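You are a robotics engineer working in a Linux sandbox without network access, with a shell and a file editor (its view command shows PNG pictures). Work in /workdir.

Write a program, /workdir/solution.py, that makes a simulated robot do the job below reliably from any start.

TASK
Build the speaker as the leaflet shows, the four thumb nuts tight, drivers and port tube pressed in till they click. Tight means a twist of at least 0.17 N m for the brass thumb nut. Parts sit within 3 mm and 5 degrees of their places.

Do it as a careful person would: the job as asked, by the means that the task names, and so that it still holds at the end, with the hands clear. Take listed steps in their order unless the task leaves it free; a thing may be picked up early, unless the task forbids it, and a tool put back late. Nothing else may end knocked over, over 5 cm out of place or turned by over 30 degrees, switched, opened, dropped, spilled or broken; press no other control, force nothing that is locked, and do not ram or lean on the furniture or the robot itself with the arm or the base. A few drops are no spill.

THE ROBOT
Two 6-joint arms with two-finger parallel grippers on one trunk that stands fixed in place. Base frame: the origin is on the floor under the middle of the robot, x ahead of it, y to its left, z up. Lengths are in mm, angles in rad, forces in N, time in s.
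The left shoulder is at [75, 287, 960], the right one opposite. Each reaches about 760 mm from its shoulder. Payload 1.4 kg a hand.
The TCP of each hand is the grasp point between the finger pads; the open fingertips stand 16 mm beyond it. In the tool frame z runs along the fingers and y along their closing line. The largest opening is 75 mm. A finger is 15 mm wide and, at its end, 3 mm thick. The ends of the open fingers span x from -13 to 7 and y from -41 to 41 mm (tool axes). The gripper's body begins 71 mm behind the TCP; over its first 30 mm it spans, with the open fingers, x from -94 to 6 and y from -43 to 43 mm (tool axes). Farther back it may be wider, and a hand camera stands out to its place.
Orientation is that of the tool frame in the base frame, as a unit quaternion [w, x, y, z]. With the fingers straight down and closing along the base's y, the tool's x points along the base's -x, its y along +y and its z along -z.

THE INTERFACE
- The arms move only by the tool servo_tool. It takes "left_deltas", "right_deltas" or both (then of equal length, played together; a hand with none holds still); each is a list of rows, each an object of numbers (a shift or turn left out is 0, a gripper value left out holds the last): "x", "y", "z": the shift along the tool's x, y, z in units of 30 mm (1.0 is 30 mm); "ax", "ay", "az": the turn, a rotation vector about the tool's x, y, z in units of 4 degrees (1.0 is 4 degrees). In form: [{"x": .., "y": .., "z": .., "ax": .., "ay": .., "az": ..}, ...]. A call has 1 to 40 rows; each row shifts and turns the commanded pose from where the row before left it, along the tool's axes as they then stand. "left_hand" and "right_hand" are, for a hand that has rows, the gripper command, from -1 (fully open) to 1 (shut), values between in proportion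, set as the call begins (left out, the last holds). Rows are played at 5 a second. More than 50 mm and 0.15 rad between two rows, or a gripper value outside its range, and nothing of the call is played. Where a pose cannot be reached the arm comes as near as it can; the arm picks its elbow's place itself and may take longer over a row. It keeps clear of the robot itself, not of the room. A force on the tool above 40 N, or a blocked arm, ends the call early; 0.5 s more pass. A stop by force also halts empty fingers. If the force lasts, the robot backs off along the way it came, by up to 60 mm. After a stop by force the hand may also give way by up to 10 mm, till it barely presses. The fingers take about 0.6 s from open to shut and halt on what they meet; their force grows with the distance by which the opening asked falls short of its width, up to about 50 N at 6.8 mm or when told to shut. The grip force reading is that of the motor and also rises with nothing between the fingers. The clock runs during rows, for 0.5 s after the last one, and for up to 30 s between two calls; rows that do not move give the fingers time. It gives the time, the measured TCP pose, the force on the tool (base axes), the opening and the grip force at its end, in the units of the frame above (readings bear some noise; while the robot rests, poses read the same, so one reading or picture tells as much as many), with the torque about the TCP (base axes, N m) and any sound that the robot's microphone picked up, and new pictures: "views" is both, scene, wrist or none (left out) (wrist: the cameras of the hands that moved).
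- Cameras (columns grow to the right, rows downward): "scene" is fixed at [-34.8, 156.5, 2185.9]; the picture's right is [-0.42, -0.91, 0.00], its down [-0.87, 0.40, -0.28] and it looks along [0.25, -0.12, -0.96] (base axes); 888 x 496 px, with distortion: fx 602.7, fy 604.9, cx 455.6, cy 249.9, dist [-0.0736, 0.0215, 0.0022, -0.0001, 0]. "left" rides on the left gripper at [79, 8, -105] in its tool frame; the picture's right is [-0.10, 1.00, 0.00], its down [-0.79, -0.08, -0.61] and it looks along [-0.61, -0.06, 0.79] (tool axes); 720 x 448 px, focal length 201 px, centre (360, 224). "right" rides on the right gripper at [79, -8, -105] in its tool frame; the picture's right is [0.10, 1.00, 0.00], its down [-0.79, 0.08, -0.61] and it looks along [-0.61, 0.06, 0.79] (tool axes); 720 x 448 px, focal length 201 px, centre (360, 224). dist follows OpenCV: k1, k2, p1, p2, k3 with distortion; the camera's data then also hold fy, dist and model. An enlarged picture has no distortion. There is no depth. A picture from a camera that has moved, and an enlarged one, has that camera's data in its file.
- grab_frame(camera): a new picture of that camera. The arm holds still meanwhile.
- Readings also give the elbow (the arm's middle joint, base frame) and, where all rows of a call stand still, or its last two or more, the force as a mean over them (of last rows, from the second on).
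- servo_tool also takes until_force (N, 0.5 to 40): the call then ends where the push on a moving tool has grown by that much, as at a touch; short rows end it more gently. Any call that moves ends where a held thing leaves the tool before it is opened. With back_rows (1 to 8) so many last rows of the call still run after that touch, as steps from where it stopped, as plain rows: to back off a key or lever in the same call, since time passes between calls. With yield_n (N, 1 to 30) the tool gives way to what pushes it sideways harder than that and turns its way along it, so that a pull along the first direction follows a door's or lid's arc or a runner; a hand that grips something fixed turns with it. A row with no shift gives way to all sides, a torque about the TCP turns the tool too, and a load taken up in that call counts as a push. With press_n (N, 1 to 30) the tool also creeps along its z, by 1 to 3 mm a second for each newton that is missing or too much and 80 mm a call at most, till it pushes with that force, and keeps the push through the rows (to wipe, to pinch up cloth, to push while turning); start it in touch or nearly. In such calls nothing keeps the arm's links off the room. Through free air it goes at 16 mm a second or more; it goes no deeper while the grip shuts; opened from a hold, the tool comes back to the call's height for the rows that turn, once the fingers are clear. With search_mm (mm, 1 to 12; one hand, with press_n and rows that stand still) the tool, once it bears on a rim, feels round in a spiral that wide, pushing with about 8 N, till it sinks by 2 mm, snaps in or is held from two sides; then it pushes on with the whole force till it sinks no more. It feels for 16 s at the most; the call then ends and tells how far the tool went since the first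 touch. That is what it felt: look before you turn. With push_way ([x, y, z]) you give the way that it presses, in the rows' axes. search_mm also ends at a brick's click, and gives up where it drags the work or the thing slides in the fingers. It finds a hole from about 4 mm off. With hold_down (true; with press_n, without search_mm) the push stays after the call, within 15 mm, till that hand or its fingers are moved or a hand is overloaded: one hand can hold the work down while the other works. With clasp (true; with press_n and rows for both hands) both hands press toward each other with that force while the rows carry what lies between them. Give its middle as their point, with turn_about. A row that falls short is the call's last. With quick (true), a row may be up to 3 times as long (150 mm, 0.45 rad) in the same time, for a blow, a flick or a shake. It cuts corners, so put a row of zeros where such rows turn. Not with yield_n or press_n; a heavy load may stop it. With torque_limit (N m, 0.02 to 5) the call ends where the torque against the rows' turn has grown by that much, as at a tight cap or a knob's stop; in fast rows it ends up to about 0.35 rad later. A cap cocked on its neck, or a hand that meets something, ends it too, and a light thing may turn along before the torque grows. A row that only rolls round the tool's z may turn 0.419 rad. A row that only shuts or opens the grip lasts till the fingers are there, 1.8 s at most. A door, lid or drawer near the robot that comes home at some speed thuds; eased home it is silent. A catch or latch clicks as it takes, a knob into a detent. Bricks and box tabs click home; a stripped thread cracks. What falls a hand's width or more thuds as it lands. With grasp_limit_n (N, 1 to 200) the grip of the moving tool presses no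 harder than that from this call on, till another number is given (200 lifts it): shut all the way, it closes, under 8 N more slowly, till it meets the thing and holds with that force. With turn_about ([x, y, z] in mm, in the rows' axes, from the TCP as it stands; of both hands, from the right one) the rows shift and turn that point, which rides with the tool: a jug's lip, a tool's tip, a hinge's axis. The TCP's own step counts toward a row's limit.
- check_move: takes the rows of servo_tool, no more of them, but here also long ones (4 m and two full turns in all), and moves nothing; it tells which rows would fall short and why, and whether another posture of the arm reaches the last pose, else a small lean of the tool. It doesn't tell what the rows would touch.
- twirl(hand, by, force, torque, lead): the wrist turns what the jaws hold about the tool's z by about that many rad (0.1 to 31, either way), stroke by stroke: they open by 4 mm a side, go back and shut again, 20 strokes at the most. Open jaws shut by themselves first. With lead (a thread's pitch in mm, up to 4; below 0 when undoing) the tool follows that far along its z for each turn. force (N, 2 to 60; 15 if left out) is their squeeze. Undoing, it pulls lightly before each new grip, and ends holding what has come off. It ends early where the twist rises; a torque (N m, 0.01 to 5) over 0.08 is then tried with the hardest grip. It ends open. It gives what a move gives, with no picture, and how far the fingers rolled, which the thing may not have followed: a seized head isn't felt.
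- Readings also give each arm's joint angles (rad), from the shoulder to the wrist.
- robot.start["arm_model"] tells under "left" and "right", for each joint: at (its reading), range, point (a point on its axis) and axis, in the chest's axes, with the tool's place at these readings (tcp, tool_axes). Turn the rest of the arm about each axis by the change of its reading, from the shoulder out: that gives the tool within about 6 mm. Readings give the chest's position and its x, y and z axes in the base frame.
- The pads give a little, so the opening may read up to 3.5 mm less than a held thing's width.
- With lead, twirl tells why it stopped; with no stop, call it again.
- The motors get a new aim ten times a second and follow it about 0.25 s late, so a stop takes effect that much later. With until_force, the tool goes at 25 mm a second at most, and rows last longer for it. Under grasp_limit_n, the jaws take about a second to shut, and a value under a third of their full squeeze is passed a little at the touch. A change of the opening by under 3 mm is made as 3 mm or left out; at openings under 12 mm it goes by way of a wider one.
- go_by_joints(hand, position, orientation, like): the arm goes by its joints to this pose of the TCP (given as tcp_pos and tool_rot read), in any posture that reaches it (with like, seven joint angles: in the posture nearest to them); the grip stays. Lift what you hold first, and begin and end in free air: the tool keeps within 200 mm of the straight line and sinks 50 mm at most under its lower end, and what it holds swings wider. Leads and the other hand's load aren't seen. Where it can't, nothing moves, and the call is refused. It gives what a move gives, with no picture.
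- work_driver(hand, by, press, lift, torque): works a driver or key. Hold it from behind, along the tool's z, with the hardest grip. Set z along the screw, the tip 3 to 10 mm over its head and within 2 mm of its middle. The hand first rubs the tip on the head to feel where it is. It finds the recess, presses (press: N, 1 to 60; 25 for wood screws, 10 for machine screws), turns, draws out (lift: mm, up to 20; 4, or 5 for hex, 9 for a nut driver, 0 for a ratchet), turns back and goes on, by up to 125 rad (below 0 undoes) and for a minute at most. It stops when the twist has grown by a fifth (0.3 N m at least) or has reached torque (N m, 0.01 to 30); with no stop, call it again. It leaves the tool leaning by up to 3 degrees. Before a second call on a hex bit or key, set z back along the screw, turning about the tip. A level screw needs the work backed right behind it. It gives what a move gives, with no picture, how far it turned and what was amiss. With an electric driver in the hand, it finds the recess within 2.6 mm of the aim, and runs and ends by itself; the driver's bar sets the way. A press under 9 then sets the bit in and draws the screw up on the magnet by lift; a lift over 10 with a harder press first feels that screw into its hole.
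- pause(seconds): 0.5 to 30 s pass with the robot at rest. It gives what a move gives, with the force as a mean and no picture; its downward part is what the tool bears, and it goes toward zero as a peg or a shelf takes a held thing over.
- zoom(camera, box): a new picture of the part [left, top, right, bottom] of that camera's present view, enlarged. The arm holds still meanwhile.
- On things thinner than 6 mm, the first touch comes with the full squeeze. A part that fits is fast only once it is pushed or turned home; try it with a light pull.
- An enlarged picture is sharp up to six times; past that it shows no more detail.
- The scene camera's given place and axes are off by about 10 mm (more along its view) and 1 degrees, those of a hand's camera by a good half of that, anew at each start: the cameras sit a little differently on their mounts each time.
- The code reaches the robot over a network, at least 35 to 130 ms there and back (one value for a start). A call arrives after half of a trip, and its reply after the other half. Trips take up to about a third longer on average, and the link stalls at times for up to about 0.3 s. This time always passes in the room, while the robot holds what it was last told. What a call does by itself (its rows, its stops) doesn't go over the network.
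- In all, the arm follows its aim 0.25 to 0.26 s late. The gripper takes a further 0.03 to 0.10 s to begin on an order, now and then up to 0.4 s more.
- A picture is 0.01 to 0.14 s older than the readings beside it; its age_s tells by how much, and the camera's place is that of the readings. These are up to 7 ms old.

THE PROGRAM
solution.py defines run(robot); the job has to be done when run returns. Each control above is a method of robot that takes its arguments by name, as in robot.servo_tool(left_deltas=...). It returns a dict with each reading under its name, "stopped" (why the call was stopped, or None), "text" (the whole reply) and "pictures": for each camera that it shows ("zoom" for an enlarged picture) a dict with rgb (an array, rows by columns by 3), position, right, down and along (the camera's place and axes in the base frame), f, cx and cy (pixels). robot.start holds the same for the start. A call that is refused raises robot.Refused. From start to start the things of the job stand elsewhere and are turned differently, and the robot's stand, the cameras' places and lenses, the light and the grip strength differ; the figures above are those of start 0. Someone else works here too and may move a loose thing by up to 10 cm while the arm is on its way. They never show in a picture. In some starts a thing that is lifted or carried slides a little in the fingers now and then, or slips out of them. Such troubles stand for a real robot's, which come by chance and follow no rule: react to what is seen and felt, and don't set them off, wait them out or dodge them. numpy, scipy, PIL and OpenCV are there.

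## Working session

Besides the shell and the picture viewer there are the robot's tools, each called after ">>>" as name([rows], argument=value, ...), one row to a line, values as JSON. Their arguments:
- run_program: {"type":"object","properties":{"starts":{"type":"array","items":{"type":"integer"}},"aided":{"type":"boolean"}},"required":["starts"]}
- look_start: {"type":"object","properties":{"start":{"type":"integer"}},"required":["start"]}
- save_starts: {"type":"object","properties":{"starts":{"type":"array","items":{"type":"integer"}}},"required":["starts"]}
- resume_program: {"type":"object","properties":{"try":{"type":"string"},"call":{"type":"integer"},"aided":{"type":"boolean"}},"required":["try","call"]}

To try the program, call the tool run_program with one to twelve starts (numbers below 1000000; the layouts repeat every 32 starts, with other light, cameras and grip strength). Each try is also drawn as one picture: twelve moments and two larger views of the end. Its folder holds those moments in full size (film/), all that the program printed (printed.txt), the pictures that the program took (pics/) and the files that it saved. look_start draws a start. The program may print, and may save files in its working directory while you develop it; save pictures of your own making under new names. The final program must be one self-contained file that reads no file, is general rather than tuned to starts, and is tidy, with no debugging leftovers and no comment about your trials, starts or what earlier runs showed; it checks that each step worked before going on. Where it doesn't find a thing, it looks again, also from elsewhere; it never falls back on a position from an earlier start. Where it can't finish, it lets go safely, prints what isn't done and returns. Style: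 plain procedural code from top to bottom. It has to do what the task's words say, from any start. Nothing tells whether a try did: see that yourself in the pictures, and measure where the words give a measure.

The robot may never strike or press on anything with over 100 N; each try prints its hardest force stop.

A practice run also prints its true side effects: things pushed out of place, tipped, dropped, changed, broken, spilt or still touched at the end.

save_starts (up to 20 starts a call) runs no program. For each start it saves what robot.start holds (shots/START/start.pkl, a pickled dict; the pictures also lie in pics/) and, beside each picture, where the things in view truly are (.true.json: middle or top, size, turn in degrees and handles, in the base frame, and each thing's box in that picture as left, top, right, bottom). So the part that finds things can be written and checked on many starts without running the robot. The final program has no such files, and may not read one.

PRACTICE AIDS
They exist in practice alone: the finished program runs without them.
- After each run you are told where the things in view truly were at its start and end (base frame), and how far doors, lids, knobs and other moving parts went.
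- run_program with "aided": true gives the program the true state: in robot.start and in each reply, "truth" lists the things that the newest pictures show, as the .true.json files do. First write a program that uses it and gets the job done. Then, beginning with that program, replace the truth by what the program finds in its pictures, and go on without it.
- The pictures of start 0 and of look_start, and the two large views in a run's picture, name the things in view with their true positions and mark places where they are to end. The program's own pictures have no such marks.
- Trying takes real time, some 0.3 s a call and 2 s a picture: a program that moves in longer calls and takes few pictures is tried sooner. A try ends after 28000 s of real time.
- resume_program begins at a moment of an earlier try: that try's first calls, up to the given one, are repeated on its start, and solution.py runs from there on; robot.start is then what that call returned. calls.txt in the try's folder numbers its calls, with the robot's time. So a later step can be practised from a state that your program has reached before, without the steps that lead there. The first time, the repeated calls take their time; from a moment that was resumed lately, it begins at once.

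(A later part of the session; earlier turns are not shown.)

```bash
cd /workdir; wc -l src/*.py dev/*.py; cat dev/build.sh; cat src/a_geometry.py src/b_kinematics.py
```

```text
   104 src/a_geometry.py
    84 src/b_kinematics.py
   114 src/c_shapes.py
   196 src/d_kinds.py
   140 src/e_moving.py
   151 src/f_seeing.py
   330 src/g_survey.py
   115 src/h_planning.py
   133 src/i_handling.py
   231 src/j_building.py
    73 dev/ba.py
    56 dev/base.py
    21 dev/cal1.py
    59 dev/cal2.py
     6 dev/cal3.py
    12 dev/cmdtrack.py
   195 dev/core.py
    34 dev/e1.py
    33 dev/e2.py
    20 dev/e3.py
    28 dev/e4.py
    19 dev/e5.py
     4 dev/ed.py
    40 dev/fitcab.py
    65 dev/harness.py
  1598 dev/lib.py
    22 dev/meas1.py
     8 dev/mont.py
     6 dev/ov.py
    33 dev/plansim.py
    73 dev/rp.py
    17 dev/runs.py
     9 dev/sheet.py
    10 dev/t.py
    49 dev/tools.py
    22 dev/truth.py
    19 dev/x1.py
    22 dev/x2.py
    23 dev/x3.py
    15 dev/x4.py
    18 dev/x5.py
    24 dev/x6.py
    16 dev/x7.py
    25 dev/x8.py
  4272 total
#!/bin/bash
# build.sh [x.py] : with an argument, a dev build (harness + experiment); without, the final program
cd /workdir; cat src/[a-z]_*.py > dev/lib.py
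if [ -n "$1" ]; then cat dev/lib.py dev/harness.py "$@" > solution.py; else cp dev/lib.py solution.py; fi
python3 -m py_compile solution.py
"""Builds the speaker kit. Lengths are in mm; a pose is a 4 x 4 matrix in the base frame."""
from types import SimpleNamespace

import cv2
import numpy as np
from scipy import ndimage
from scipy.optimize import least_squares
from scipy.spatial import ConvexHull
from scipy.spatial.transform import Rotation

HANDS = ('left', 'right')
TABLE = 740.0
UP = np.array([0.0, 0.0, 1.0])

cell = SimpleNamespace()


class Record(SimpleNamespace):
    """Named values; a record is equal only to itself."""
    __eq__, __ne__, __hash__ = object.__eq__, object.__ne__, object.__hash__


class Trouble(Exception):
    """An attempt did not work; another one may."""


class Defeat(Exception):
    """The job cannot be finished."""


# ---------------------------------------------------------------- geometry

def unit(v):
    v = np.asarray(v, float)
    return v / np.maximum(np.linalg.norm(v, axis=-1, keepdims=True), 1e-9)


def shift(x=0.0, y=0.0, z=0.0):
    at = np.stack(np.broadcast_arrays(x, y, z), -1)
    pose = np.tile(np.eye(4), at.shape[:-1] + (1, 1))
    pose[..., :3, 3] = at
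    return pose


def spin(axis, degrees):
    angle = np.radians(degrees)
    i, j = {'x': (1, 2), 'y': (2, 0), 'z': (0, 1)}[axis]
    pose = np.tile(np.eye(4), np.shape(angle) + (1, 1))
    pose[..., i, i] = pose[..., j, j] = np.cos(angle)
    pose[..., j, i], pose[..., i, j] = np.sin(angle), -np.sin(angle)
    return pose


def frame(at, axes):
    pose = shift(*at)
    pose[:3, :3] = Rotation.from_matrix(axes).as_matrix()
    return pose


def inv(pose):
    return np.linalg.inv(pose)


def apply(pose, points):
    points = np.asarray(points, float)
    if points.ndim == 1:
        return pose[..., :3, :3] @ points + pose[..., :3, 3]
    return points @ np.swapaxes(pose[..., :3, :3], -1, -2) + pose[..., None, :3, 3]


def nudge(pose, twist):
    """The pose, shifted by twist[:3] and turned about its own origin by the rotation vector twist[3:] (rad)."""
    moved = shift(*(pose[:3, 3] + twist[:3]))
    moved[:3, :3] = Rotation.from_rotvec(twist[3:]).as_matrix() @ pose[:3, :3]
    return moved


def twist_between(a, b):
    turn = b[..., :3, :3] @ np.swapaxes(a[..., :3, :3], -1, -2)
    return np.concatenate([b[..., :3, 3] - a[..., :3, 3], Rotation.from_matrix(turn).as_rotvec()], -1)


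def gap(a, b):
    """Distance (mm) and angle (degrees) between two poses."""
    twist = twist_between(a, b)
    return np.linalg.norm(twist[..., :3], axis=-1), np.degrees(np.linalg.norm(twist[..., 3:], axis=-1))


def heading(pose):
    return np.degrees(np.arctan2(pose[..., 1, 0], pose[..., 0, 0]))


def level(pose, z):
    return shift(*pose[:2, 3], z) @ spin('z', heading(pose))


def product(*families):
    """Every product of one pose from each family."""
    poses = np.eye(4)[None]
    for family in families:
        poses = (poses[:, None] @ np.reshape(family, (-1, 4, 4))).reshape(-1, 4, 4)
    return poses


# ---------------------------------------------------------------- the arms

FEET = {'left': shift(60, 300, 960), 'right': shift(60, -300, 960)}
UPPER_ARM, FOREARM, CRANK, WRIST = 264.0, 252.3, 13.75, 74.0
WRIST_TO_TCP = np.array([44.3, 0.0, 166.3])
JOINT_LOW = np.array([-140.0, -88.0, 42.0, -88.0, -88.0, -118.0])
JOINT_HIGH = np.array([140.0, 118.0, 175.0, 88.0, 88.0, 118.0])

# What the readings do not know: 6 joint offsets (degrees), the sag of 4 joints (degrees per metre of lever),
# the foot's shift and lean, and the camera's shift and turn on its mount.
FLAWS_USUAL = np.r_[np.zeros(6), 2.5, -3.0, 12.5, 13.0, np.zeros(11)]
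FLAWS_SPREAD = np.r_[np.full(6, 2.5), 2.0, 2.0, 2.5, 2.5, 4.0, 4.0, 4.0, 0.5, 0.5, 4.0, 4.0, 8.0, 0.5, 0.5, 0.5]


def links(joints):
    """Frames at the shoulder, elbow, wrist bend, wrist swing and TCP, from the arm's foot."""
    q = np.moveaxis(joints, -1, 0)
    shoulder = spin('z', -q[0]) @ shift(20) @ spin('y', q[1])
    elbow = shoulder @ shift(z=UPPER_ARM) @ spin('y', q[2] - CRANK)
    bend = elbow @ shift(z=FOREARM) @ spin('y', q[3] + CRANK)
    swing = bend @ shift(z=WRIST) @ spin('x', -q[4])
    return shoulder, elbow, bend, swing, swing @ spin('z', -q[5]) @ shift(*WRIST_TO_TCP)


def solve_joints(tool):
    """Joint angles (degrees) for tool poses given from the arm's foot; an arm that is too short comes out straight."""
    wrist = apply(tool, -WRIST_TO_TCP)
    azimuth = np.degrees(np.arctan2(wrist[..., 1], wrist[..., 0]))
    axes = spin('z', -azimuth) @ tool
    pitch = np.arctan2(axes[..., 0, 2], axes[..., 2, 2]) % (2 * np.pi)
    out = np.hypot(wrist[..., 0], wrist[..., 1]) - 20 - WRIST * np.sin(pitch)
    up = wrist[..., 2] - WRIST * np.cos(pitch)
    fold = np.arccos(np.clip((out ** 2 + up ** 2 - UPPER_ARM ** 2 - FOREARM ** 2) / (2 * UPPER_ARM * FOREARM), -1, 1))
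    lean = np.arctan2(out, up) - np.arctan2(FOREARM * np.sin(fold), UPPER_ARM + FOREARM * np.cos(fold))
    swing, roll = np.arcsin(np.clip(axes[..., 1, 2], -1, 1)), -np.arctan2(axes[..., 1, 0], axes[..., 1, 1])
    joints = np.degrees(np.stack([np.radians(-azimuth), lean, fold, pitch - lean - fold, swing, roll], -1))
    return joints + (0, 0, CRANK, -CRANK, 0, 0)


def joint_errors(flaws, joints):
    *hinges, tool = links(joints)
    weight_at = apply(tool, np.array([-44.0, 0.0, -110.0]))
    axes = [hinge[..., :3, 1] for hinge in hinges[:3]] + [-hinges[3][..., :3, 0]]
    errors = np.zeros(np.shape(joints)) + flaws[:6]
    for j, (hinge, axis) in enumerate(zip(hinges, axes)):
        errors[..., j + 1] += flaws[6 + j] * np.cross(axis, hinge[..., :3, 3] - weight_at)[..., 2] / 1000
    return errors


def true_foot(hand, flaws):
    return nudge(FEET[hand], np.r_[flaws[10:13], np.radians(flaws[13:15]), 0])


def true_tool(hand, flaws, read):
    joints = solve_joints(inv(FEET[hand]) @ read)
    return true_foot(hand, flaws) @ links(joints + joint_errors(flaws, joints))[-1]


def true_mount(hand, flaws):
    return nudge(cell.mounts[hand], np.r_[flaws[15:18], np.radians(flaws[18:])])


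def true_camera(hand, flaws, told):
    return true_tool(hand, flaws, told @ inv(cell.mounts[hand])) @ true_mount(hand, flaws)


def joints_for(hand, tool):
    """The joint readings at which the tool truly stands at these poses."""
    flaws = cell.flaws[hand]
    joints = solve_joints(inv(true_foot(hand, flaws)) @ tool)
    return joints - joint_errors(flaws, joints - flaws[:6])


def tool_for(hand, joints):
    flaws = cell.flaws[hand]
    return true_foot(hand, flaws) @ links(joints + joint_errors(flaws, joints))[-1]


def leeway(hand, tool):
    """Degrees between the joints and their nearest stop at these poses."""
    joints = joints_for(hand, tool)
    return np.minimum(joints - JOINT_LOW, JOINT_HIGH - joints).min(-1)
```

```bash
cd /workdir; cat src/c_shapes.py src/d_kinds.py
```

```text
# ---------------------------------------------------------------- shapes
# A solid is convex and is given by its corners. An edge point is a place and a direction.

def block(x0, x1, y0, y1, z0, z1):
    return np.array([(x, y, z) for x in (x0, x1) for y in (y0, y1) for z in (z0, z1)], float)


def rounded(x, y, z, radius):
    """A block about the origin with rounded edges."""
    bulge = radius * (unit(block(0, 1, 0, 1, 0, 1)[1:]) - 1)
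    return np.vstack([((x, y, z) + bulge) * signs for signs in block(-1, 1, -1, 1, -1, 1)])


def ring(radius, z, x=0.0, y=0.0, count=48):
    a = np.arange(count) * 2 * np.pi / count
    return np.c_[x + radius * np.cos(a), y + radius * np.sin(a), np.full(count, z), -np.sin(a), np.cos(a), 0 * a]


def drum(radius, z0, z1, x=0.0, y=0.0):
    return np.vstack([ring(radius, z, x, y)[:, :3] for z in (z0, z1)])


def lathe(*profile):
    """A round solid from pairs of a radius and a height."""
    return np.vstack([ring(radius, z)[:, :3] for radius, z in profile])


def loop(corners, step=3.0):
    """Evenly spaced edge points round a closed polygon."""
    corners = np.vstack([corners, corners[:1]]).astype(float)
    sides = np.diff(corners, axis=0)
    ends = np.r_[0, np.cumsum(np.linalg.norm(sides, axis=1))]
    along = np.arange(step / 2, ends[-1], step)
    side = np.searchsorted(ends, along) - 1
    return np.c_[corners[side] + (along - ends[side])[:, None] * unit(sides[side]), unit(sides[side])]


def rectangle(x, y, z, step=3.0):
    return loop([(-x, -y, z), (x, -y, z), (x, y, z), (-x, y, z)], step)


def flip(edges):
    return edges * (1, 1, 1, -1, -1, -1)


def planes_of(solids):
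    """The faces of each solid, as rows of an outward normal and an offset."""
    faces = [np.unique(ConvexHull(solid).equations.round(4), axis=0) for solid in solids]
    return np.array([np.resize(planes, (max(map(len, faces)), 4)) for planes in faces], 'float32')


def crossings(points, eye, planes, inset):
    """Where the lines from the points (0) to the eye (1) enter and leave each solid."""
    outside = np.einsum('nk,spk->nsp', np.float32(points), planes[..., :3], optimize=True) + planes[..., 3] + np.float32(inset)
    rate = planes[..., :3] @ np.float32(eye) + planes[..., 3] + np.float32(inset) - outside
    at = -outside / np.where(rate == 0, np.float32(1e-6), rate)
    return np.where(rate < 0, at, -np.inf).max(-1), np.where(rate >= 0, at, np.inf).min(-1)


def outline(solid, eye, step=2.0):
    """The edge points at which a solid stands out against its background."""
    along = unit(solid.mean(0) - eye)
    right = unit(np.cross(along, (0.31, 0.53, 0.79)))
    flat = (solid - eye) @ np.c_[right, np.cross(right, along)] / np.maximum((solid - eye) @ along, 5)[:, None]
    return loop(solid[cv2.convexHull(np.float32(flat * 1000), returnPoints=False)[:, 0]], step)


def joint_outline(kind, eye, step=2.0):
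    """The outline of a thing's first two solids, taken together."""
    parts = [outline(solid, eye, step) for solid in kind.solids[:2]]
    return np.vstack([edges[np.greater(*crossings(edges[:, :3], eye, kind.planes[other, None], 0.1))[:, 0]]
                      for edges, other in zip(parts, (1, 0))])


def skin(solids, step):
    """Points on the solids' surfaces."""
    points = []
    for solid in solids:
        for a, b, c in solid[ConvexHull(solid).simplices]:
            n = int(max(np.linalg.norm(v) for v in (b - a, c - a, c - b)) * 1.5 / step) + 1
            u, v = np.triu_indices(n + 1)
            points.append(a + np.outer(u, b - a) / n + np.outer(n - v, c - a) / n)
    points = np.vstack([solid for solid in solids if len(solid) < 30] + points)
    return points[np.unique(np.round(points / step), axis=0, return_index=True)[1]]


# Sections of a finger: height along the tool's z, back edge, thickness.
FINGER = [(16, -6, 3.2), (-11, -28, 7.6), (-34, -53, 17.5), (-44, -94, 21), (-62, -94, 25)]
HAND_BODY = [block(-96, 8, -48, 48, -105, -59), block(66, 98, -17, 17, -135, -101), block(-20, 70, -8, 8, -135, -115)]
WRIST_BODY = [block(-76, -12, -32, 32, -200, -105)]


def fingers(opening):
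    sections = [block(back, 6, opening / 2, opening / 2 + thick, z, z)[::2] for z, back, thick in FINGER]
    return [np.vstack(pair) * (1, side, 1) for side in (1, -1) for pair in zip(sections, sections[1:])]


FINGER_POINTS = skin(fingers(0)[:4], 5.0)
BODY_POINTS = np.vstack([skin(HAND_BODY, 9.0), skin(WRIST_BODY, 18.0)])


def hand_points(opening):
    finger = FINGER_POINTS + (0, opening / 2, 0)
    return np.vstack([finger, finger * (1, -1, 1), BODY_POINTS])


def fingertip_edges(opening):
    """The outline of both fingertips as the hand's own camera sees it."""
    corners = np.array([(6, 11.5, -20), (6, 7.6, -11), (6, 3.2, 15.2), (6, 2.5, 16), (6, 0.4, 15.6), (-6, 0, 15.5), (-17, 0, 2), (-26, 0, -12)])
    edges = loop(corners + (0, opening / 2, 0), 0.7)
    edges = edges[:np.argmin(np.linalg.norm(edges[:, :3] - corners[-1] - (0, opening / 2, 0), axis=1))]
    return np.vstack([edges, flip(edges * (1, -1, 1, 1, -1, 1))])


# ---------------------------------------------------------------- the things of the job

def define(name, solids, edges, **more):
    """edges(eye, up) gives the edge points to look for, by shade, in the thing's own frame."""
    points = skin(solids, 7.0)
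    centre = (points.min(0) + points.max(0)) / 2
    size = np.linalg.norm(points - centre, axis=1).max()
    return Record(name=name, solids=solids, planes=planes_of(solids), edges=edges, points=points, middle=centre, size=size, **more)


def middle(thing):
    return apply(thing.pose, thing.kind.middle)


def turns(count):
    return spin('z', np.arange(count) * 360 / count)


def resting(solids, *ways):
    """Poses on a plane at height 0. A way of resting is a tilt about y, and the number of headings to try."""
    corners = np.vstack(solids)
    poses = []
    for tilt, headings in ways:
        tipped = apply(spin('y', tilt), corners)
        centre = (tipped.min(0) + tipped.max(0)) / 2
        poses.append(product(turns(headings), shift(-centre[0], -centre[1], -tipped[:, 2].min()), spin('y', tilt)))
    return np.vstack(poses)


def pinches(span, depth, lines, leans=np.arange(-21, 43, 7)):
    """Grips that close to a span along the y of each line, with the fingertips that deep past it."""
    return span, product(lines, spin('y', 180 - leans), shift(z=depth - 16))


def mirrored(solid, *signs):
    return [solid * (x, y, 1) for x, y in signs]


ENDS, SIDES, CORNERS = [(1, 1), (-1, 1)], [(1, 1), (1, -1)], [(1, 1), (-1, -1), (1, -1), (-1, 1)]
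EITHER_WAY = spin('z', [0, -5, 5, 180, 175, 185])
UNIQUE, BOX, ROUND, ALL_ROUND = turns(1), product(turns(2), spin('x', [0, 180])), turns(24), np.arange(-180, 180, 7.5)
BOARD_TOP, RIM = TABLE + 8, TABLE + 85

# A parts board has its origin on its green surface.
BOARD_RIM = mirrored(block(-160, 160, 134, 140, -8, 4), *SIDES) + mirrored(block(154, 160, -140, 140, -8, 4), *ENDS)


def board_edges(eye, up):
    inner = np.vstack([rectangle(154, 134, z, 5.0) for z in (0, 4)])
    faces_eye = np.cross(inner[:, 3:], eye - inner[:, :3])[:, 2] > 0
    return [('green', inner[faces_eye == (inner[:, 2] == 0)]), ('wood', outline(block(-160, 160, -140, 140, -8, 4), eye, 5.0))]


BOARD = define('parts board', BOARD_RIM + [block(-160, 160, -140, 140, -8, 0)], board_edges)

# The cabinet has its origin in the middle of its rim; x runs from the terminals to the port.
STUDS, STUD_TOP = [(124 * x, 40 * y) for x, y in CORNERS], 24.0
PEGS, SLOT = [(-64, -18), (-26, 18)], -2.0
RIBS = [block(x - 1.4, x + 1.4, -29, 29, -70, -60) for x in (-112, -76, 32, 68)]
SLOT_POSTS = [post + (SLOT, 0, 0) for post in mirrored(block(5.25, 11.2, 36, 43, -70, -4), *CORNERS)]
RED_TERMINAL = block(-156, -140, 5, 19, -58, -44)
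CABINET_SOLIDS = (mirrored(block(-140, 140, 43, 55, -85, 0), *SIDES) + mirrored(block(128, 140, -55, 55, -85, 0), *ENDS)
                  + mirrored(block(114, 128, 30, 43, -70, 0), *CORNERS) + SLOT_POSTS + RIBS + mirrored(RED_TERMINAL, *SIDES)
                  + [block(x - 3, x + 3, y - 3, y + 3, 0, STUD_TOP) for x, y in STUDS] + [block(-140, 140, -55, 55, -85, -70)])


def cabinet_edges(eye, up):
    half = [(114, -43), (114, -30), (128, -30), (128, 30), (114, 30), (114, 43)]
    inner = loop([(x * side, y * side, 0) for side in (1, -1) for x, y in half], 4.0)
    faces_eye = np.cross(inner[:, 3:], eye - inner[:, :3])[:, 2] > 8
    light = [inner[faces_eye & (np.abs(inner[:, 0] - SLOT) > 14)] - (0, 0, 69.5, 0, 0, 0)]
    for x in (rib[:, 0].mean() for rib in RIBS):
        side = np.sign(eye[0] - x)
        if abs(eye[0] - x) > 35:
            face = loop([(x + 1.35 * side, y * side, z) for y, z in ((-28, -60.3), (28, -60.3), (28, -69.5), (-28, -69.5))])
            light.append(face[face[:, 5] == 0])
    tops = np.vstack([rectangle(2.95, 3.5, 0, 2.0) + (*post[:, :2].mean(0), -4, 0, 0, 0) for post in SLOT_POSTS])
    light.append(tops[np.abs(tops[:, 1]) < 42.5])
    return [('wood', rectangle(140, 55, 0, 4.0)), ('wood', flip(inner)), ('light', np.vstack(light)), ('red', outline(RED_TERMINAL, eye, 3.0))]


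CABINET = define('cabinet', CABINET_SOLIDS, cabinet_edges, colour='wood', rests=product(EITHER_WAY, shift(z=85)), symmetry=UNIQUE,
                 grips=[pinches(19, 14, product(shift(SLOT, 0, -14), turns(2), shift(y=45.5), turns(2), shift(4)))], stages=product(turns(24), shift(z=85)))

# The crossover has its origin on top of its plate.
CROSSOVER_SOLIDS = [drum(11.9, 0, 25.8), block(-27, 27, -26, 26, -2, 0), drum(5.25, 0, 15, -17.8, 17.1), block(12, 24, -23.2, -15.4, 0, 8)]


def crossover_edges(eye, up):
    holes = np.vstack([flip(ring(2.6, 0, 19 * side, 18 * side, 12)) for side in (1, -1)])
    return [('orange', joint_outline(CROSSOVER, eye)), ('orange', holes), ('lemon', outline(CROSSOVER_SOLIDS[2], eye)),
            ('white', outline(CROSSOVER_SOLIDS[3][1::2], eye))]


CROSSOVER = define('crossover', CROSSOVER_SOLIDS, crossover_edges, colour='orange', rests=product(turns(24), shift(z=6)), symmetry=UNIQUE,
                   grips=[pinches(24, 4, product(shift(z=17), turns(2), spin('z', np.arange(-90, 11, 10))))], stages=product(turns(12), shift(z=6)))

PAD_SOLID = rounded(15, 27, 20, 4)


def pad_edges(eye, up):
    axis = np.argmax(np.abs(up))
    top = PAD_SOLID[PAD_SOLID[:, axis] * np.sign(up[axis]) > PAD_SOLID[:, axis].max() - 1.8]
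    return [('grey', outline(PAD_SOLID, eye)), ('light', outline(top, eye, 3.0))]


PAD = define('damping pad', [PAD_SOLID], pad_edges, colour='light', rests=resting([PAD_SOLID], (0, 24))[:12], symmetry=BOX,
             grips=[pinches(30, 4, product(shift(0, [-14, 0, 14], 15), spin('z', 90))), pinches(54, 4, shift(z=16)), pinches(54, -2, UNIQUE, ALL_ROUND)],
             stages=resting([PAD_SOLID], (0, 12))[:6])

BRACE_SOLID = rounded(42, 4.5, 34, 1.2)


def brace_edges(eye, up):
    side = np.sign(eye[1])
    window = ring(20, 4.5) @ np.kron(np.eye(2), spin('x', -90 * side)[:3, :3]).T
    ends = [edges[np.abs(edges[:, 4]) > 0.9] for edges in (outline(BRACE_SOLID, eye, 0.5), rectangle(41.65, 3.5, 33.65, 0.5))]
    return [('timber', np.vstack([outline(BRACE_SOLID, eye, 3.0), *ends, flip(window) if abs(eye[1]) > 25 else window[:0]]))]


BRACE_HOLDER = shift(-30, 85) @ spin('z', 90)
BRACE = define('window brace', [BRACE_SOLID], brace_edges, colour='wood', rests=resting([BRACE_SOLID], (0, 24))[:12], symmetry=BOX,
               grips=[pinches(9, 7, shift(3, 0, 26))], stages=resting([BRACE_SOLID], (0, 12))[:6])

# The baffle has its origin on its white top face.
WOOFER_HOLES, TWEETER_HOLE, PORT_HOLE = (-82.0, 32.0), -25.0, 92.4
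BAFFLE_SOLID = rounded(140, 55, 6, 2.5) - (0, 0, 6)
BAFFLE_HOLES = np.vstack([ring(24.4, 0, x) for x in WOOFER_HOLES] + [ring(16.5, 0, TWEETER_HOLE, 0, 36), ring(15.4, 0, PORT_HOLE, 0, 36)]
                         + [ring(3.3, 0, x, y, 12) for x, y in STUDS])


def baffle_edges(eye, up):
    return [('white', rectangle(139.2, 54.2, -0.3, 4.0)), ('white', flip(BAFFLE_HOLES))]


BAFFLE = define('baffle', [BAFFLE_SOLID], baffle_edges, colour='white', rests=product(EITHER_WAY, shift(z=26)), symmetry=UNIQUE,
                grips=[pinches(17, 4, product(shift(-0.5, 0, -6.5), spin('z', [90, -90])))], stages=product(turns(24), shift(z=12)))

# The round parts have their origin in the middle of their top face.
NUT_SOLIDS = [lathe((11.2, 0), (11.95, -0.75), (11.95, -9.2), (11.2, -10)), drum(7, -15, -10)]
WOOFER_SOLIDS = [lathe((28, 0), (29, -1), (29, -9)), lathe((23.5, -9), (23.5, -14), (16, -30)), lathe((17, -30), (17, -40), (16, -41))]
TWEETER_SOLIDS = [lathe((20.3, 0), (21, -0.7), (21, -8.8)), drum(15.5, -27, -9)]
TUBE_SOLIDS = [lathe((17.9, 0), (18.9, -1), (18.9, -9.1)), lathe((14.25, -9), (14.25, -52.7), (12.9, -54))]


def nut_edges(eye, up):
    return [('yellow', joint_outline(NUT, eye, 1.5)), ('light', np.vstack([flip(ring(3.3, 0, count=16)), ring(3.3, -15, count=16)]))]


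def woofer_edges(eye, up):
    return [('dark', outline(WOOFER_SOLIDS[0], eye)), ('dark', outline(WOOFER_SOLIDS[2], eye)), ('yellow', ring(19.2, -2.5))]


def tweeter_edges(eye, up):
    return [('dark', outline(TWEETER_SOLIDS[0], eye, 1.5))]


def tube_edges(eye, up):
    return [('red', joint_outline(TUBE, eye, 1.5))]


def round_kind(name, solids, edges, colour, depth, rests, stages):
    """A round part is held by its widest ring, that far below its top face."""
    grips = [pinches(2 * solids[0][:, 0].max(), 4, shift(z=-depth), ALL_ROUND)]
    return define(name, solids, edges, colour=colour, rests=resting(solids, *rests), symmetry=ROUND, grips=grips, stages=resting(solids, *stages))


NUT = round_kind('thumb nut', NUT_SOLIDS, nut_edges, 'yellow', 5, [(0, 1), (32, 8), (90, 12), (180, 1)], [(0, 1), (20, 8), (90, 8)])
WOOFER = round_kind('woofer', WOOFER_SOLIDS, woofer_edges, 'yellow', 3, [(0, 1)], [(0, 1)])
TWEETER = round_kind('tweeter', TWEETER_SOLIDS, tweeter_edges, 'dark', 3, [(0, 1)], [(0, 1)])
TUBE = round_kind('port tube', TUBE_SOLIDS, tube_edges, 'red', 4, [(85, 24), (0, 1), (180, 1)], [(0, 1), (85, 12)])

# What stands round the job: the robot's chest, and the leaflet, whose origin is in the middle of its foot.
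CHEST = define('chest', [block(60, 165, -430, 430, TABLE, 900)], None)
SHEET = apply(spin('y', 27), block(0, 2, -210, 210, 0, 297))
LEAFLET = define('leaflet', [block(x, 150, -212, 212, 0, 2 * x + 20) for x in range(0, 130, 10)], lambda eye, up: [('white', outline(SHEET, eye, 6.0))])
LEAFLET.planes = planes_of([SHEET])


def step(kind, places, engages, within, rests=0.0, gape=10.0, force=200, slack=4.0):
    """A step of the leaflet. The places are in the cabinet's frame. On its way down the part engages between two heights
    over its place, lined up within so many mm; it is let go at the height where it rests, the jaws parting by the gape."""
    return Record(kind=kind, places=places, engages=engages, within=within, rests=rests, gape=gape, force=force, slack=slack)


STEPS = {step.kind: step for step in [
    step(CROSSOVER, [shift(-45, 0, -67.5)], (13, 13), 0.8, gape=8),
    step(PAD, [shift(x, 0, -50) for x in (-94, 50)], (10, 10), 1.0, rests=4, gape=4, force=8, slack=2.5),
    step(BRACE, [shift(SLOT, 0, -36) @ spin('z', 90)], (70, 66), 0.7),
    step(BAFFLE, [shift(z=12)], (24, 24), 1.0, gape=8),
    step(NUT, [shift(x, y, 32.5) for x, y in STUDS], (6.5, 6.5), 0.9),
    step(WOOFER, [shift(x, 0, 21) for x in WOOFER_HOLES], (32, 8), 1.3, rests=3, gape=8),
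    step(TWEETER, [shift(TWEETER_HOLE, 0, 21)], (18, 16), 1.0, rests=3, gape=8),
    step(TUBE, [shift(PORT_HOLE, 0, 21)], (45, 42), 1.2, rests=3, gape=8)]}
```

```bash
cd /workdir; cat src/e_moving.py
```

```text
# ---------------------------------------------------------------- moving

MAP_CORNER, MAP_SIZE = np.array([60, -760]), np.array([860, 1520])
SWING = np.array([0.45, 0.0, 0.0, 0.0, -0.5, 0.6])
PARKED = {'left': np.array([-45.0, -25, 110, 72, 0, 0]), 'right': np.array([55.0, -25, 110, 72, 0, 0])}


def call(name, **arguments):
    try:
        reply = getattr(cell.robot, name)(**arguments)
    except cell.robot.Refused as refusal:
        raise Trouble(f'{name} was refused: {refusal}') from None
    if reply.get('time_s') is not None:
        cell.readings.update(reply)
    cell.sounds += str(reply.get('heard') or '')
    return reply


def read_tool(hand):
    axes = Rotation.from_quat(np.roll(cell.readings[hand + '_tool_rot'], -1)).as_matrix()
    return frame(cell.readings[hand + '_tcp_pos'], axes)


def tool(hand):
    return true_tool(hand, cell.flaws[hand], read_tool(hand))


def width(hand):
    return cell.readings[hand + '_width']


def stance(x, y, z, yaw=0.0, tilt=0.0):
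    """The tool pointing down, its fingertips tilted away from its camera's side."""
    return shift(x, y, z) @ spin('z', yaw) @ spin('y', 180 - np.asarray(tilt))


def height_map(things, margin):
    """The height of whatever lies within the margin of each square millimetre."""
    solids = [apply(thing.pose, solid) for thing in things for solid in thing.kind.solids]
    heights = np.full(MAP_SIZE, TABLE, 'float32')
    for solid in sorted(solids, key=lambda corners: corners[:, 2].max()):
        outline = cv2.convexHull(np.round(solid[:, :2] - MAP_CORNER)[:, ::-1].astype('int32'))
        cv2.fillConvexPoly(heights, outline, float(solid[:, 2].max()))
    return cv2.dilate(heights, cv2.getStructuringElement(cv2.MORPH_ELLIPSE, (2 * margin + 1,) * 2))


def headroom(heights, poses, points):
    """How far points that ride on these poses could be lowered before they touch."""
    room = []
    for some in np.array_split(np.float32(poses), 1 + len(poses) // 300):
        placed = np.float32(points) @ some[:, :3, :3].transpose(0, 2, 1) + some[:, None, :3, 3]
        x, y = (np.clip(placed[..., k] - (MAP_CORNER[k] - 0.5), 0, MAP_SIZE[k] - 1).astype('int32') for k in (0, 1))
        room.append((placed[..., 2] - heights[x, y]).min(1))
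    return np.concatenate(room)


def standing(*left_out):
    return [thing for thing in cell.things if thing is not cell.held and thing not in left_out]


def aims_for(hand, way, extra=0.0):
    """The commands that bring the tool to these poses, given how far the soft joints lagged last."""
    joints = joints_for(hand, np.asarray(way)) + cell.lags[hand] + extra
    return FEET[hand] @ links(np.clip(joints, JOINT_LOW - (0, 0, 10, 0, 0, 0), JOINT_HIGH))[-1]


def servo(hand, aims, pace=30.0, opening=None, rest=1, **options):
    """Play the way through these commanded poses, at most that many mm a row. Tells whether the torque limit ended it."""
    rows, last = [], cell.aims[hand]
    for aim in aims:
        distance, angle = gap(last, aim)
        count = int(max(distance / pace, angle / min(pace / 2, 24 if 'quick' in options else 8))) + 1
        step = twist_between(last, aim) / count
        for k in range(count):
            back = nudge(last, step * k)[:3, :3].T
            values = np.r_[back @ step[:3] / 30, np.degrees(back @ step[3:]) / 4]
            rows.append(dict(zip(('x', 'y', 'z', 'ax', 'ay', 'az'), values.tolist())))
        last = aim
    rows += [{'x': 0.0}] * rest
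    if opening is not None:
        options[hand + '_hand'] = float(np.clip(1 - opening / 37.5, -1, 1))
    for first in range(0, len(rows), 40):
        stopped = call('servo_tool', **{hand + '_deltas': rows[first:first + 40]}, **options)['stopped']
        if stopped:
            cell.aims[hand] = read_tool(hand)
            if 'torque_limit' in options:
                return True
            raise Trouble(stopped)
    cell.aims[hand] = last
    return False


def grip(hand, opening, force=200):
    servo(hand, [], opening=opening, rest=2 if force > 50 else 5, grasp_limit_n=force)


def note_lag(hand, trust=1.0):
    aim, read = (solve_joints(inv(FEET[hand]) @ pose) for pose in (cell.aims[hand], read_tool(hand)))
    cell.lags[hand] += trust * (aim - read - cell.lags[hand])


def push(hand, *way, pace=5.0, **options):
    return servo(hand, aims_for(hand, way), pace, **options)


def come_down(hand, goal, drop, way=(), pace=12.0, **options):
    """Come to a pose from above and from one side, so that each joint's play is taken up the same way every time."""
    down = shift(z=[drop, drop - 1, 7, 4.5, 2.5, 1, 0]) @ goal
    aims = aims_for(hand, [*way, down[0], *down])
    aims[-8] = aims_for(hand, down[0], SWING)
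    servo(hand, aims, pace, **options)


def settle(hand, goal, way=(), pace=15.0, trust=0.6, **options):
    """Come to a pose in free air, and learn the joints' lag there."""
    come_down(hand, goal, 11, way, pace, **options)
    note_lag(hand, trust)


def park(hand):
    travel(hand, tool_for(hand, PARKED[hand]))


def travel(hand, goal, opening=None):
    """Go to a pose by way of the joints, over everything that stands in between."""
    if cell.active != hand:
        park(cell.active)
    cell.active = hand
    start, end = joints_for(hand, tool(hand)), joints_for(hand, goal)
    way = tool_for(hand, np.linspace(start, end, int(np.abs((end - start) / (1, 1, 1, 1.5, 1.5, 1.7)).max() / 4.2) + 2))
    points = hand_points(max(width(hand), opening or 0))
    if cell.held:
        points = np.vstack([points, apply(cell.in_hand, cell.held.kind.points)])
    needed = way[:, 2, 3] + np.maximum(18 - headroom(height_map(standing(), 14), way, points), 0)
    apart = np.abs(np.subtract.outer(*[np.arange(len(way))] * 2))
    way[:, 2, 3] = (needed - 25 * np.maximum(apart - 1, 0)).max(1)
    way = way if way[-1, 2, 3] > goal[2, 3] + 11 else way[:-1]
    settle(hand, goal, way, 32.0 if cell.held else 45.0, 1.0, opening=opening)
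```

```bash
cd /workdir; cat src/f_seeing.py
```

```text
# ---------------------------------------------------------------- pictures and edge fitting
# A shade mixes the logarithms of red, green and blue, in one or more ways. Going along an edge, it is higher on the left.

SHADES = {'wood': [(1.5, 0, -1.0)], 'light': [(0.33, 0.34, 0.33)], 'dark': [(-0.33, -0.34, -0.33)], 'green': [(-1.0, 1.5, -0.5)],
          'white': [(0, 0.3, 0.7)], 'orange': [(1.2, -0.7, -0.5)], 'yellow': [(0.3, 0.4, -0.7)], 'red': [(0.9, -0.9, 0)],
          'lemon': [(-0.3, 1.0, -0.7)], 'grey': [(0.1, -1.0, 1.0), (0.2, 0.2, 0.2), (-0.2, -0.2, -0.2)],
          'timber': [(1.2, 0, -1.2), (0.25, 0.25, 0.25), (-0.25, -0.25, -0.25)]}
PICTURE = np.array([720, 448])


def to_pixels(view, points):
    local = apply(inv(view.pose), points)
    return local[..., :2] / np.maximum(local[..., 2:], 1.0) * view.f + view.centre


def on_plane(view, pixels, z):
    rays = np.c_[(pixels - view.centre) / view.f, np.ones(len(pixels))] @ view.pose[:3, :3].T
    return view.pose[:3, 3] + rays * (z - view.pose[2, 3]) / np.minimum(rays[:, 2:], -0.02)


def camera_of(picture):
    return frame(picture['position'], np.c_[picture['right'], picture['down'], picture['along']])


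def make_view(hand, picture, opening):
    colours = np.float32(picture['rgb']) + 12
    view = SimpleNamespace(hand=hand, opening=opening, told=camera_of(picture), f=picture['f'], centre=np.array([picture['cx'], picture['cy']]),
                           log=np.log(colours), smooth=cv2.GaussianBlur(colours, (0, 0), 0.9), shades={})
    locate_view(view)
    return view


def locate_view(view):
    """Give a view its true pose, and mask what the hand hides."""
    flaws = cell.flaws[view.hand]
    view.pose = true_mount(view.hand, flaws)
    hidden = np.zeros(PICTURE[::-1], 'uint8')
    for solid in fingers(view.opening) + [block(-96, 10, -52, 52, -85, -59)]:
        cv2.fillConvexPoly(hidden, cv2.convexHull(to_pixels(view, solid).astype('int32')), 1)
    view.free = 1 - cv2.dilate(hidden, np.ones((2 * int(2.5 + view.f / 250) + 1,) * 2))
    view.pose = true_camera(view.hand, flaws, view.told)


def shade(view, name, blur=1):
    if (name, blur) not in view.shades:
        view.shades[name, blur] = np.atleast_3d(cv2.GaussianBlur(view.log @ np.float32(SHADES[name]).T, (0, 0), blur))
    return view.shades[name, blur]


def lookup(image, pixels):
    x, y = (np.clip(pixels[..., k], 0, PICTURE[k] - 1).astype('int32') for k in (0, 1))
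    return image[y, x]


def in_sight(view, pixels):
    return ((pixels > 3) & (pixels < PICTURE - 3)).all(-1) & (lookup(view.free, pixels) > 0)


def unhidden(points, eye, things):
    """Which of the points can be seen from the eye past these things."""
    seen = np.ones(len(points), bool)
    for thing in things:
        enter, leave = crossings(apply(inv(thing.pose), points), apply(inv(thing.pose), eye), thing.kind.planes, 0.5)
        seen &= (np.maximum(enter, 0) > np.minimum(leave, 1)).all(1)
    return seen


def visible_edges(view, kind, pose, screens):
    """A thing's edge points that this view should show, by shade, in the thing's frame."""
    eye = view.pose[:3, 3]
    groups = kind.edges(apply(inv(pose), eye), pose[2, :3])
    points = apply(pose, np.vstack([edges[:, :3] for _, edges in groups]))
    seen = in_sight(view, to_pixels(view, points))
    ray = apply(pose, kind.middle) - eye
    near = [thing for thing in screens
            if np.linalg.norm(np.cross(unit(ray), middle(thing) - eye)) < kind.size + thing.kind.size]
    seen[seen] = unhidden(points[seen], eye, near + [SimpleNamespace(kind=kind, pose=pose)])
    ends = np.cumsum([len(edges) for _, edges in groups])
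    return [(name, edges[keep]) for (name, edges), keep in zip(groups, np.split(seen, ends)) if keep.any()]


def edge_pixels(view, pose, edges):
    points = apply(pose, edges[:, :3])
    pixels = to_pixels(view, points)
    along = unit(to_pixels(view, points + 0.2 * edges[:, 3:] @ pose[:3, :3].T) - pixels)
    return points, pixels, np.c_[-along[:, 1], along[:, 0]]


def match_edges(view, pose, groups, reach):
    """Rows of: the edge point, the pixel at which its edge was found, the edge's normal, and its strength."""
    steps = np.arange(-reach - 1.5, reach + 1.6, 0.5)
    found = [np.zeros((0, 8))]
    for name, edges in groups:
        _, pixels, normals = edge_pixels(view, pose, edges)
        across = pixels[:, None] + steps[:, None] * normals[:, None]
        colours = cv2.remap(view.smooth, np.float32(across - 0.5), None, cv2.INTER_LINEAR, borderMode=cv2.BORDER_REPLICATE)
        profile = colours / colours.mean(1, keepdims=True) @ np.transpose(SHADES[name])
        drop = (profile[:, :-4] - profile[:, 4:]).max(-1) * in_sight(view, across[:, 2:-2])
        appeal = np.minimum(drop, 0.15 + 0.2 * drop) * np.exp(-0.5 * (steps[2:-2] / reach) ** 2)
        best = np.argmax(appeal[:, 1:-1], 1) + 1
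        before, peak, after = (drop[np.arange(len(best)), best + k] for k in (-1, 0, 1))
        offset = steps[best + 2] + 0.5 * np.clip(0.5 * (before - after) / np.minimum(before - 2 * peak + after, -1e-9), -1, 1)
        found.append(np.c_[edges[:, :3], pixels + offset[:, None] * normals, normals, np.clip(peak / 0.08, 0, 1)])
    return np.vstack(found)


def fit(views, kind, start, prior, spread, screens=(), reaches=(8, 5, 3, 2), axes=np.eye(3)):
    """Bring a thing's edges onto those in the pictures. The spread (mm, degrees, along the axes) holds the pose near the prior."""
    pose, root = start, np.kron(np.eye(2), axes) / np.r_[spread[:3], np.radians(spread[3:])]
    firm = root @ root.T
    grains = [max(1.0, 0.3 * view.f / np.linalg.norm(start[:3, 3] - view.pose[:3, 3])) for view in views]
    for turn, reach in enumerate(reaches):
        if turn in (0, len(reaches) - 2):
            groups = [visible_edges(view, kind, pose, screens) for view in views]
        matches = [match_edges(view, pose, group, reach * grain) for view, group, grain in zip(views, groups, grains)]
        strength = np.concatenate([found[:, 7] for found in matches])
        for _ in range(4):
            misses, slopes = [], []
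            for view, found, grain in zip(views, matches, grains):
                points, normals = apply(pose, found[:, :3]), found[:, 5:7]
                local = apply(inv(view.pose), points)
                pull = np.c_[normals, -(normals * local[:, :2]).sum(1) / local[:, 2]] * view.f / local[:, 2:] @ view.pose[:3, :3].T
                misses.append(((found[:, 3:5] - to_pixels(view, points)) * normals).sum(1) / grain)
                slopes.append(np.c_[pull, np.cross(points - pose[:3, 3], pull)] / grain)
            miss, slope = np.concatenate(misses), np.vstack(slopes)
            weight = strength / (1 + (miss / (0.3 * reach)) ** 2) ** 2 / 2
            info = slope.T * weight @ slope
            pose = nudge(pose, np.linalg.solve(info + firm, slope.T * weight @ miss + firm @ twist_between(pose, prior)))
    good = strength * np.exp(-(miss / 1.2) ** 4)
    return SimpleNamespace(pose=pose, info=info, count=good.sum(), share=good.sum() / (len(good) + 12))


def search(views, kind, guesses, span, screens=(), keep=3):
    """Shift each guess over the table's plane; return the poses whose edges agree best with the pictures."""
    grid = np.mgrid[-1:1:21j, -1:1:21j, 0:1].reshape(3, -1).T * span
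    ranked = []
    for pose in guesses:
        score, count = np.zeros(len(grid)), 8
        for view in views:
            blur = int(np.clip(round(span / 14 * view.f / np.linalg.norm(pose[:3, 3] - view.pose[:3, 3])), 1, 9))
            for name, edges in visible_edges(view, kind, pose, screens):
                points, _, normals = edge_pixels(view, pose, edges[::2 + len(edges) // 40])
                pixels = to_pixels(view, points + grid[:, None])
                inner, outer = pixels - blur * normals, pixels + blur * normals
                drop = (lookup(shade(view, name, blur), inner) - lookup(shade(view, name, blur), outer)).max(-1)
                score += (np.clip(drop, -0.2, 0.2) * in_sight(view, inner) * in_sight(view, outer)).sum(1)
                count += len(points)
        ranked.append((score.max() / count, shift(*grid[score.argmax()]) @ pose))
    return [pose for _, pose in sorted(ranked, key=lambda entry: -entry[0])[:keep]]
```

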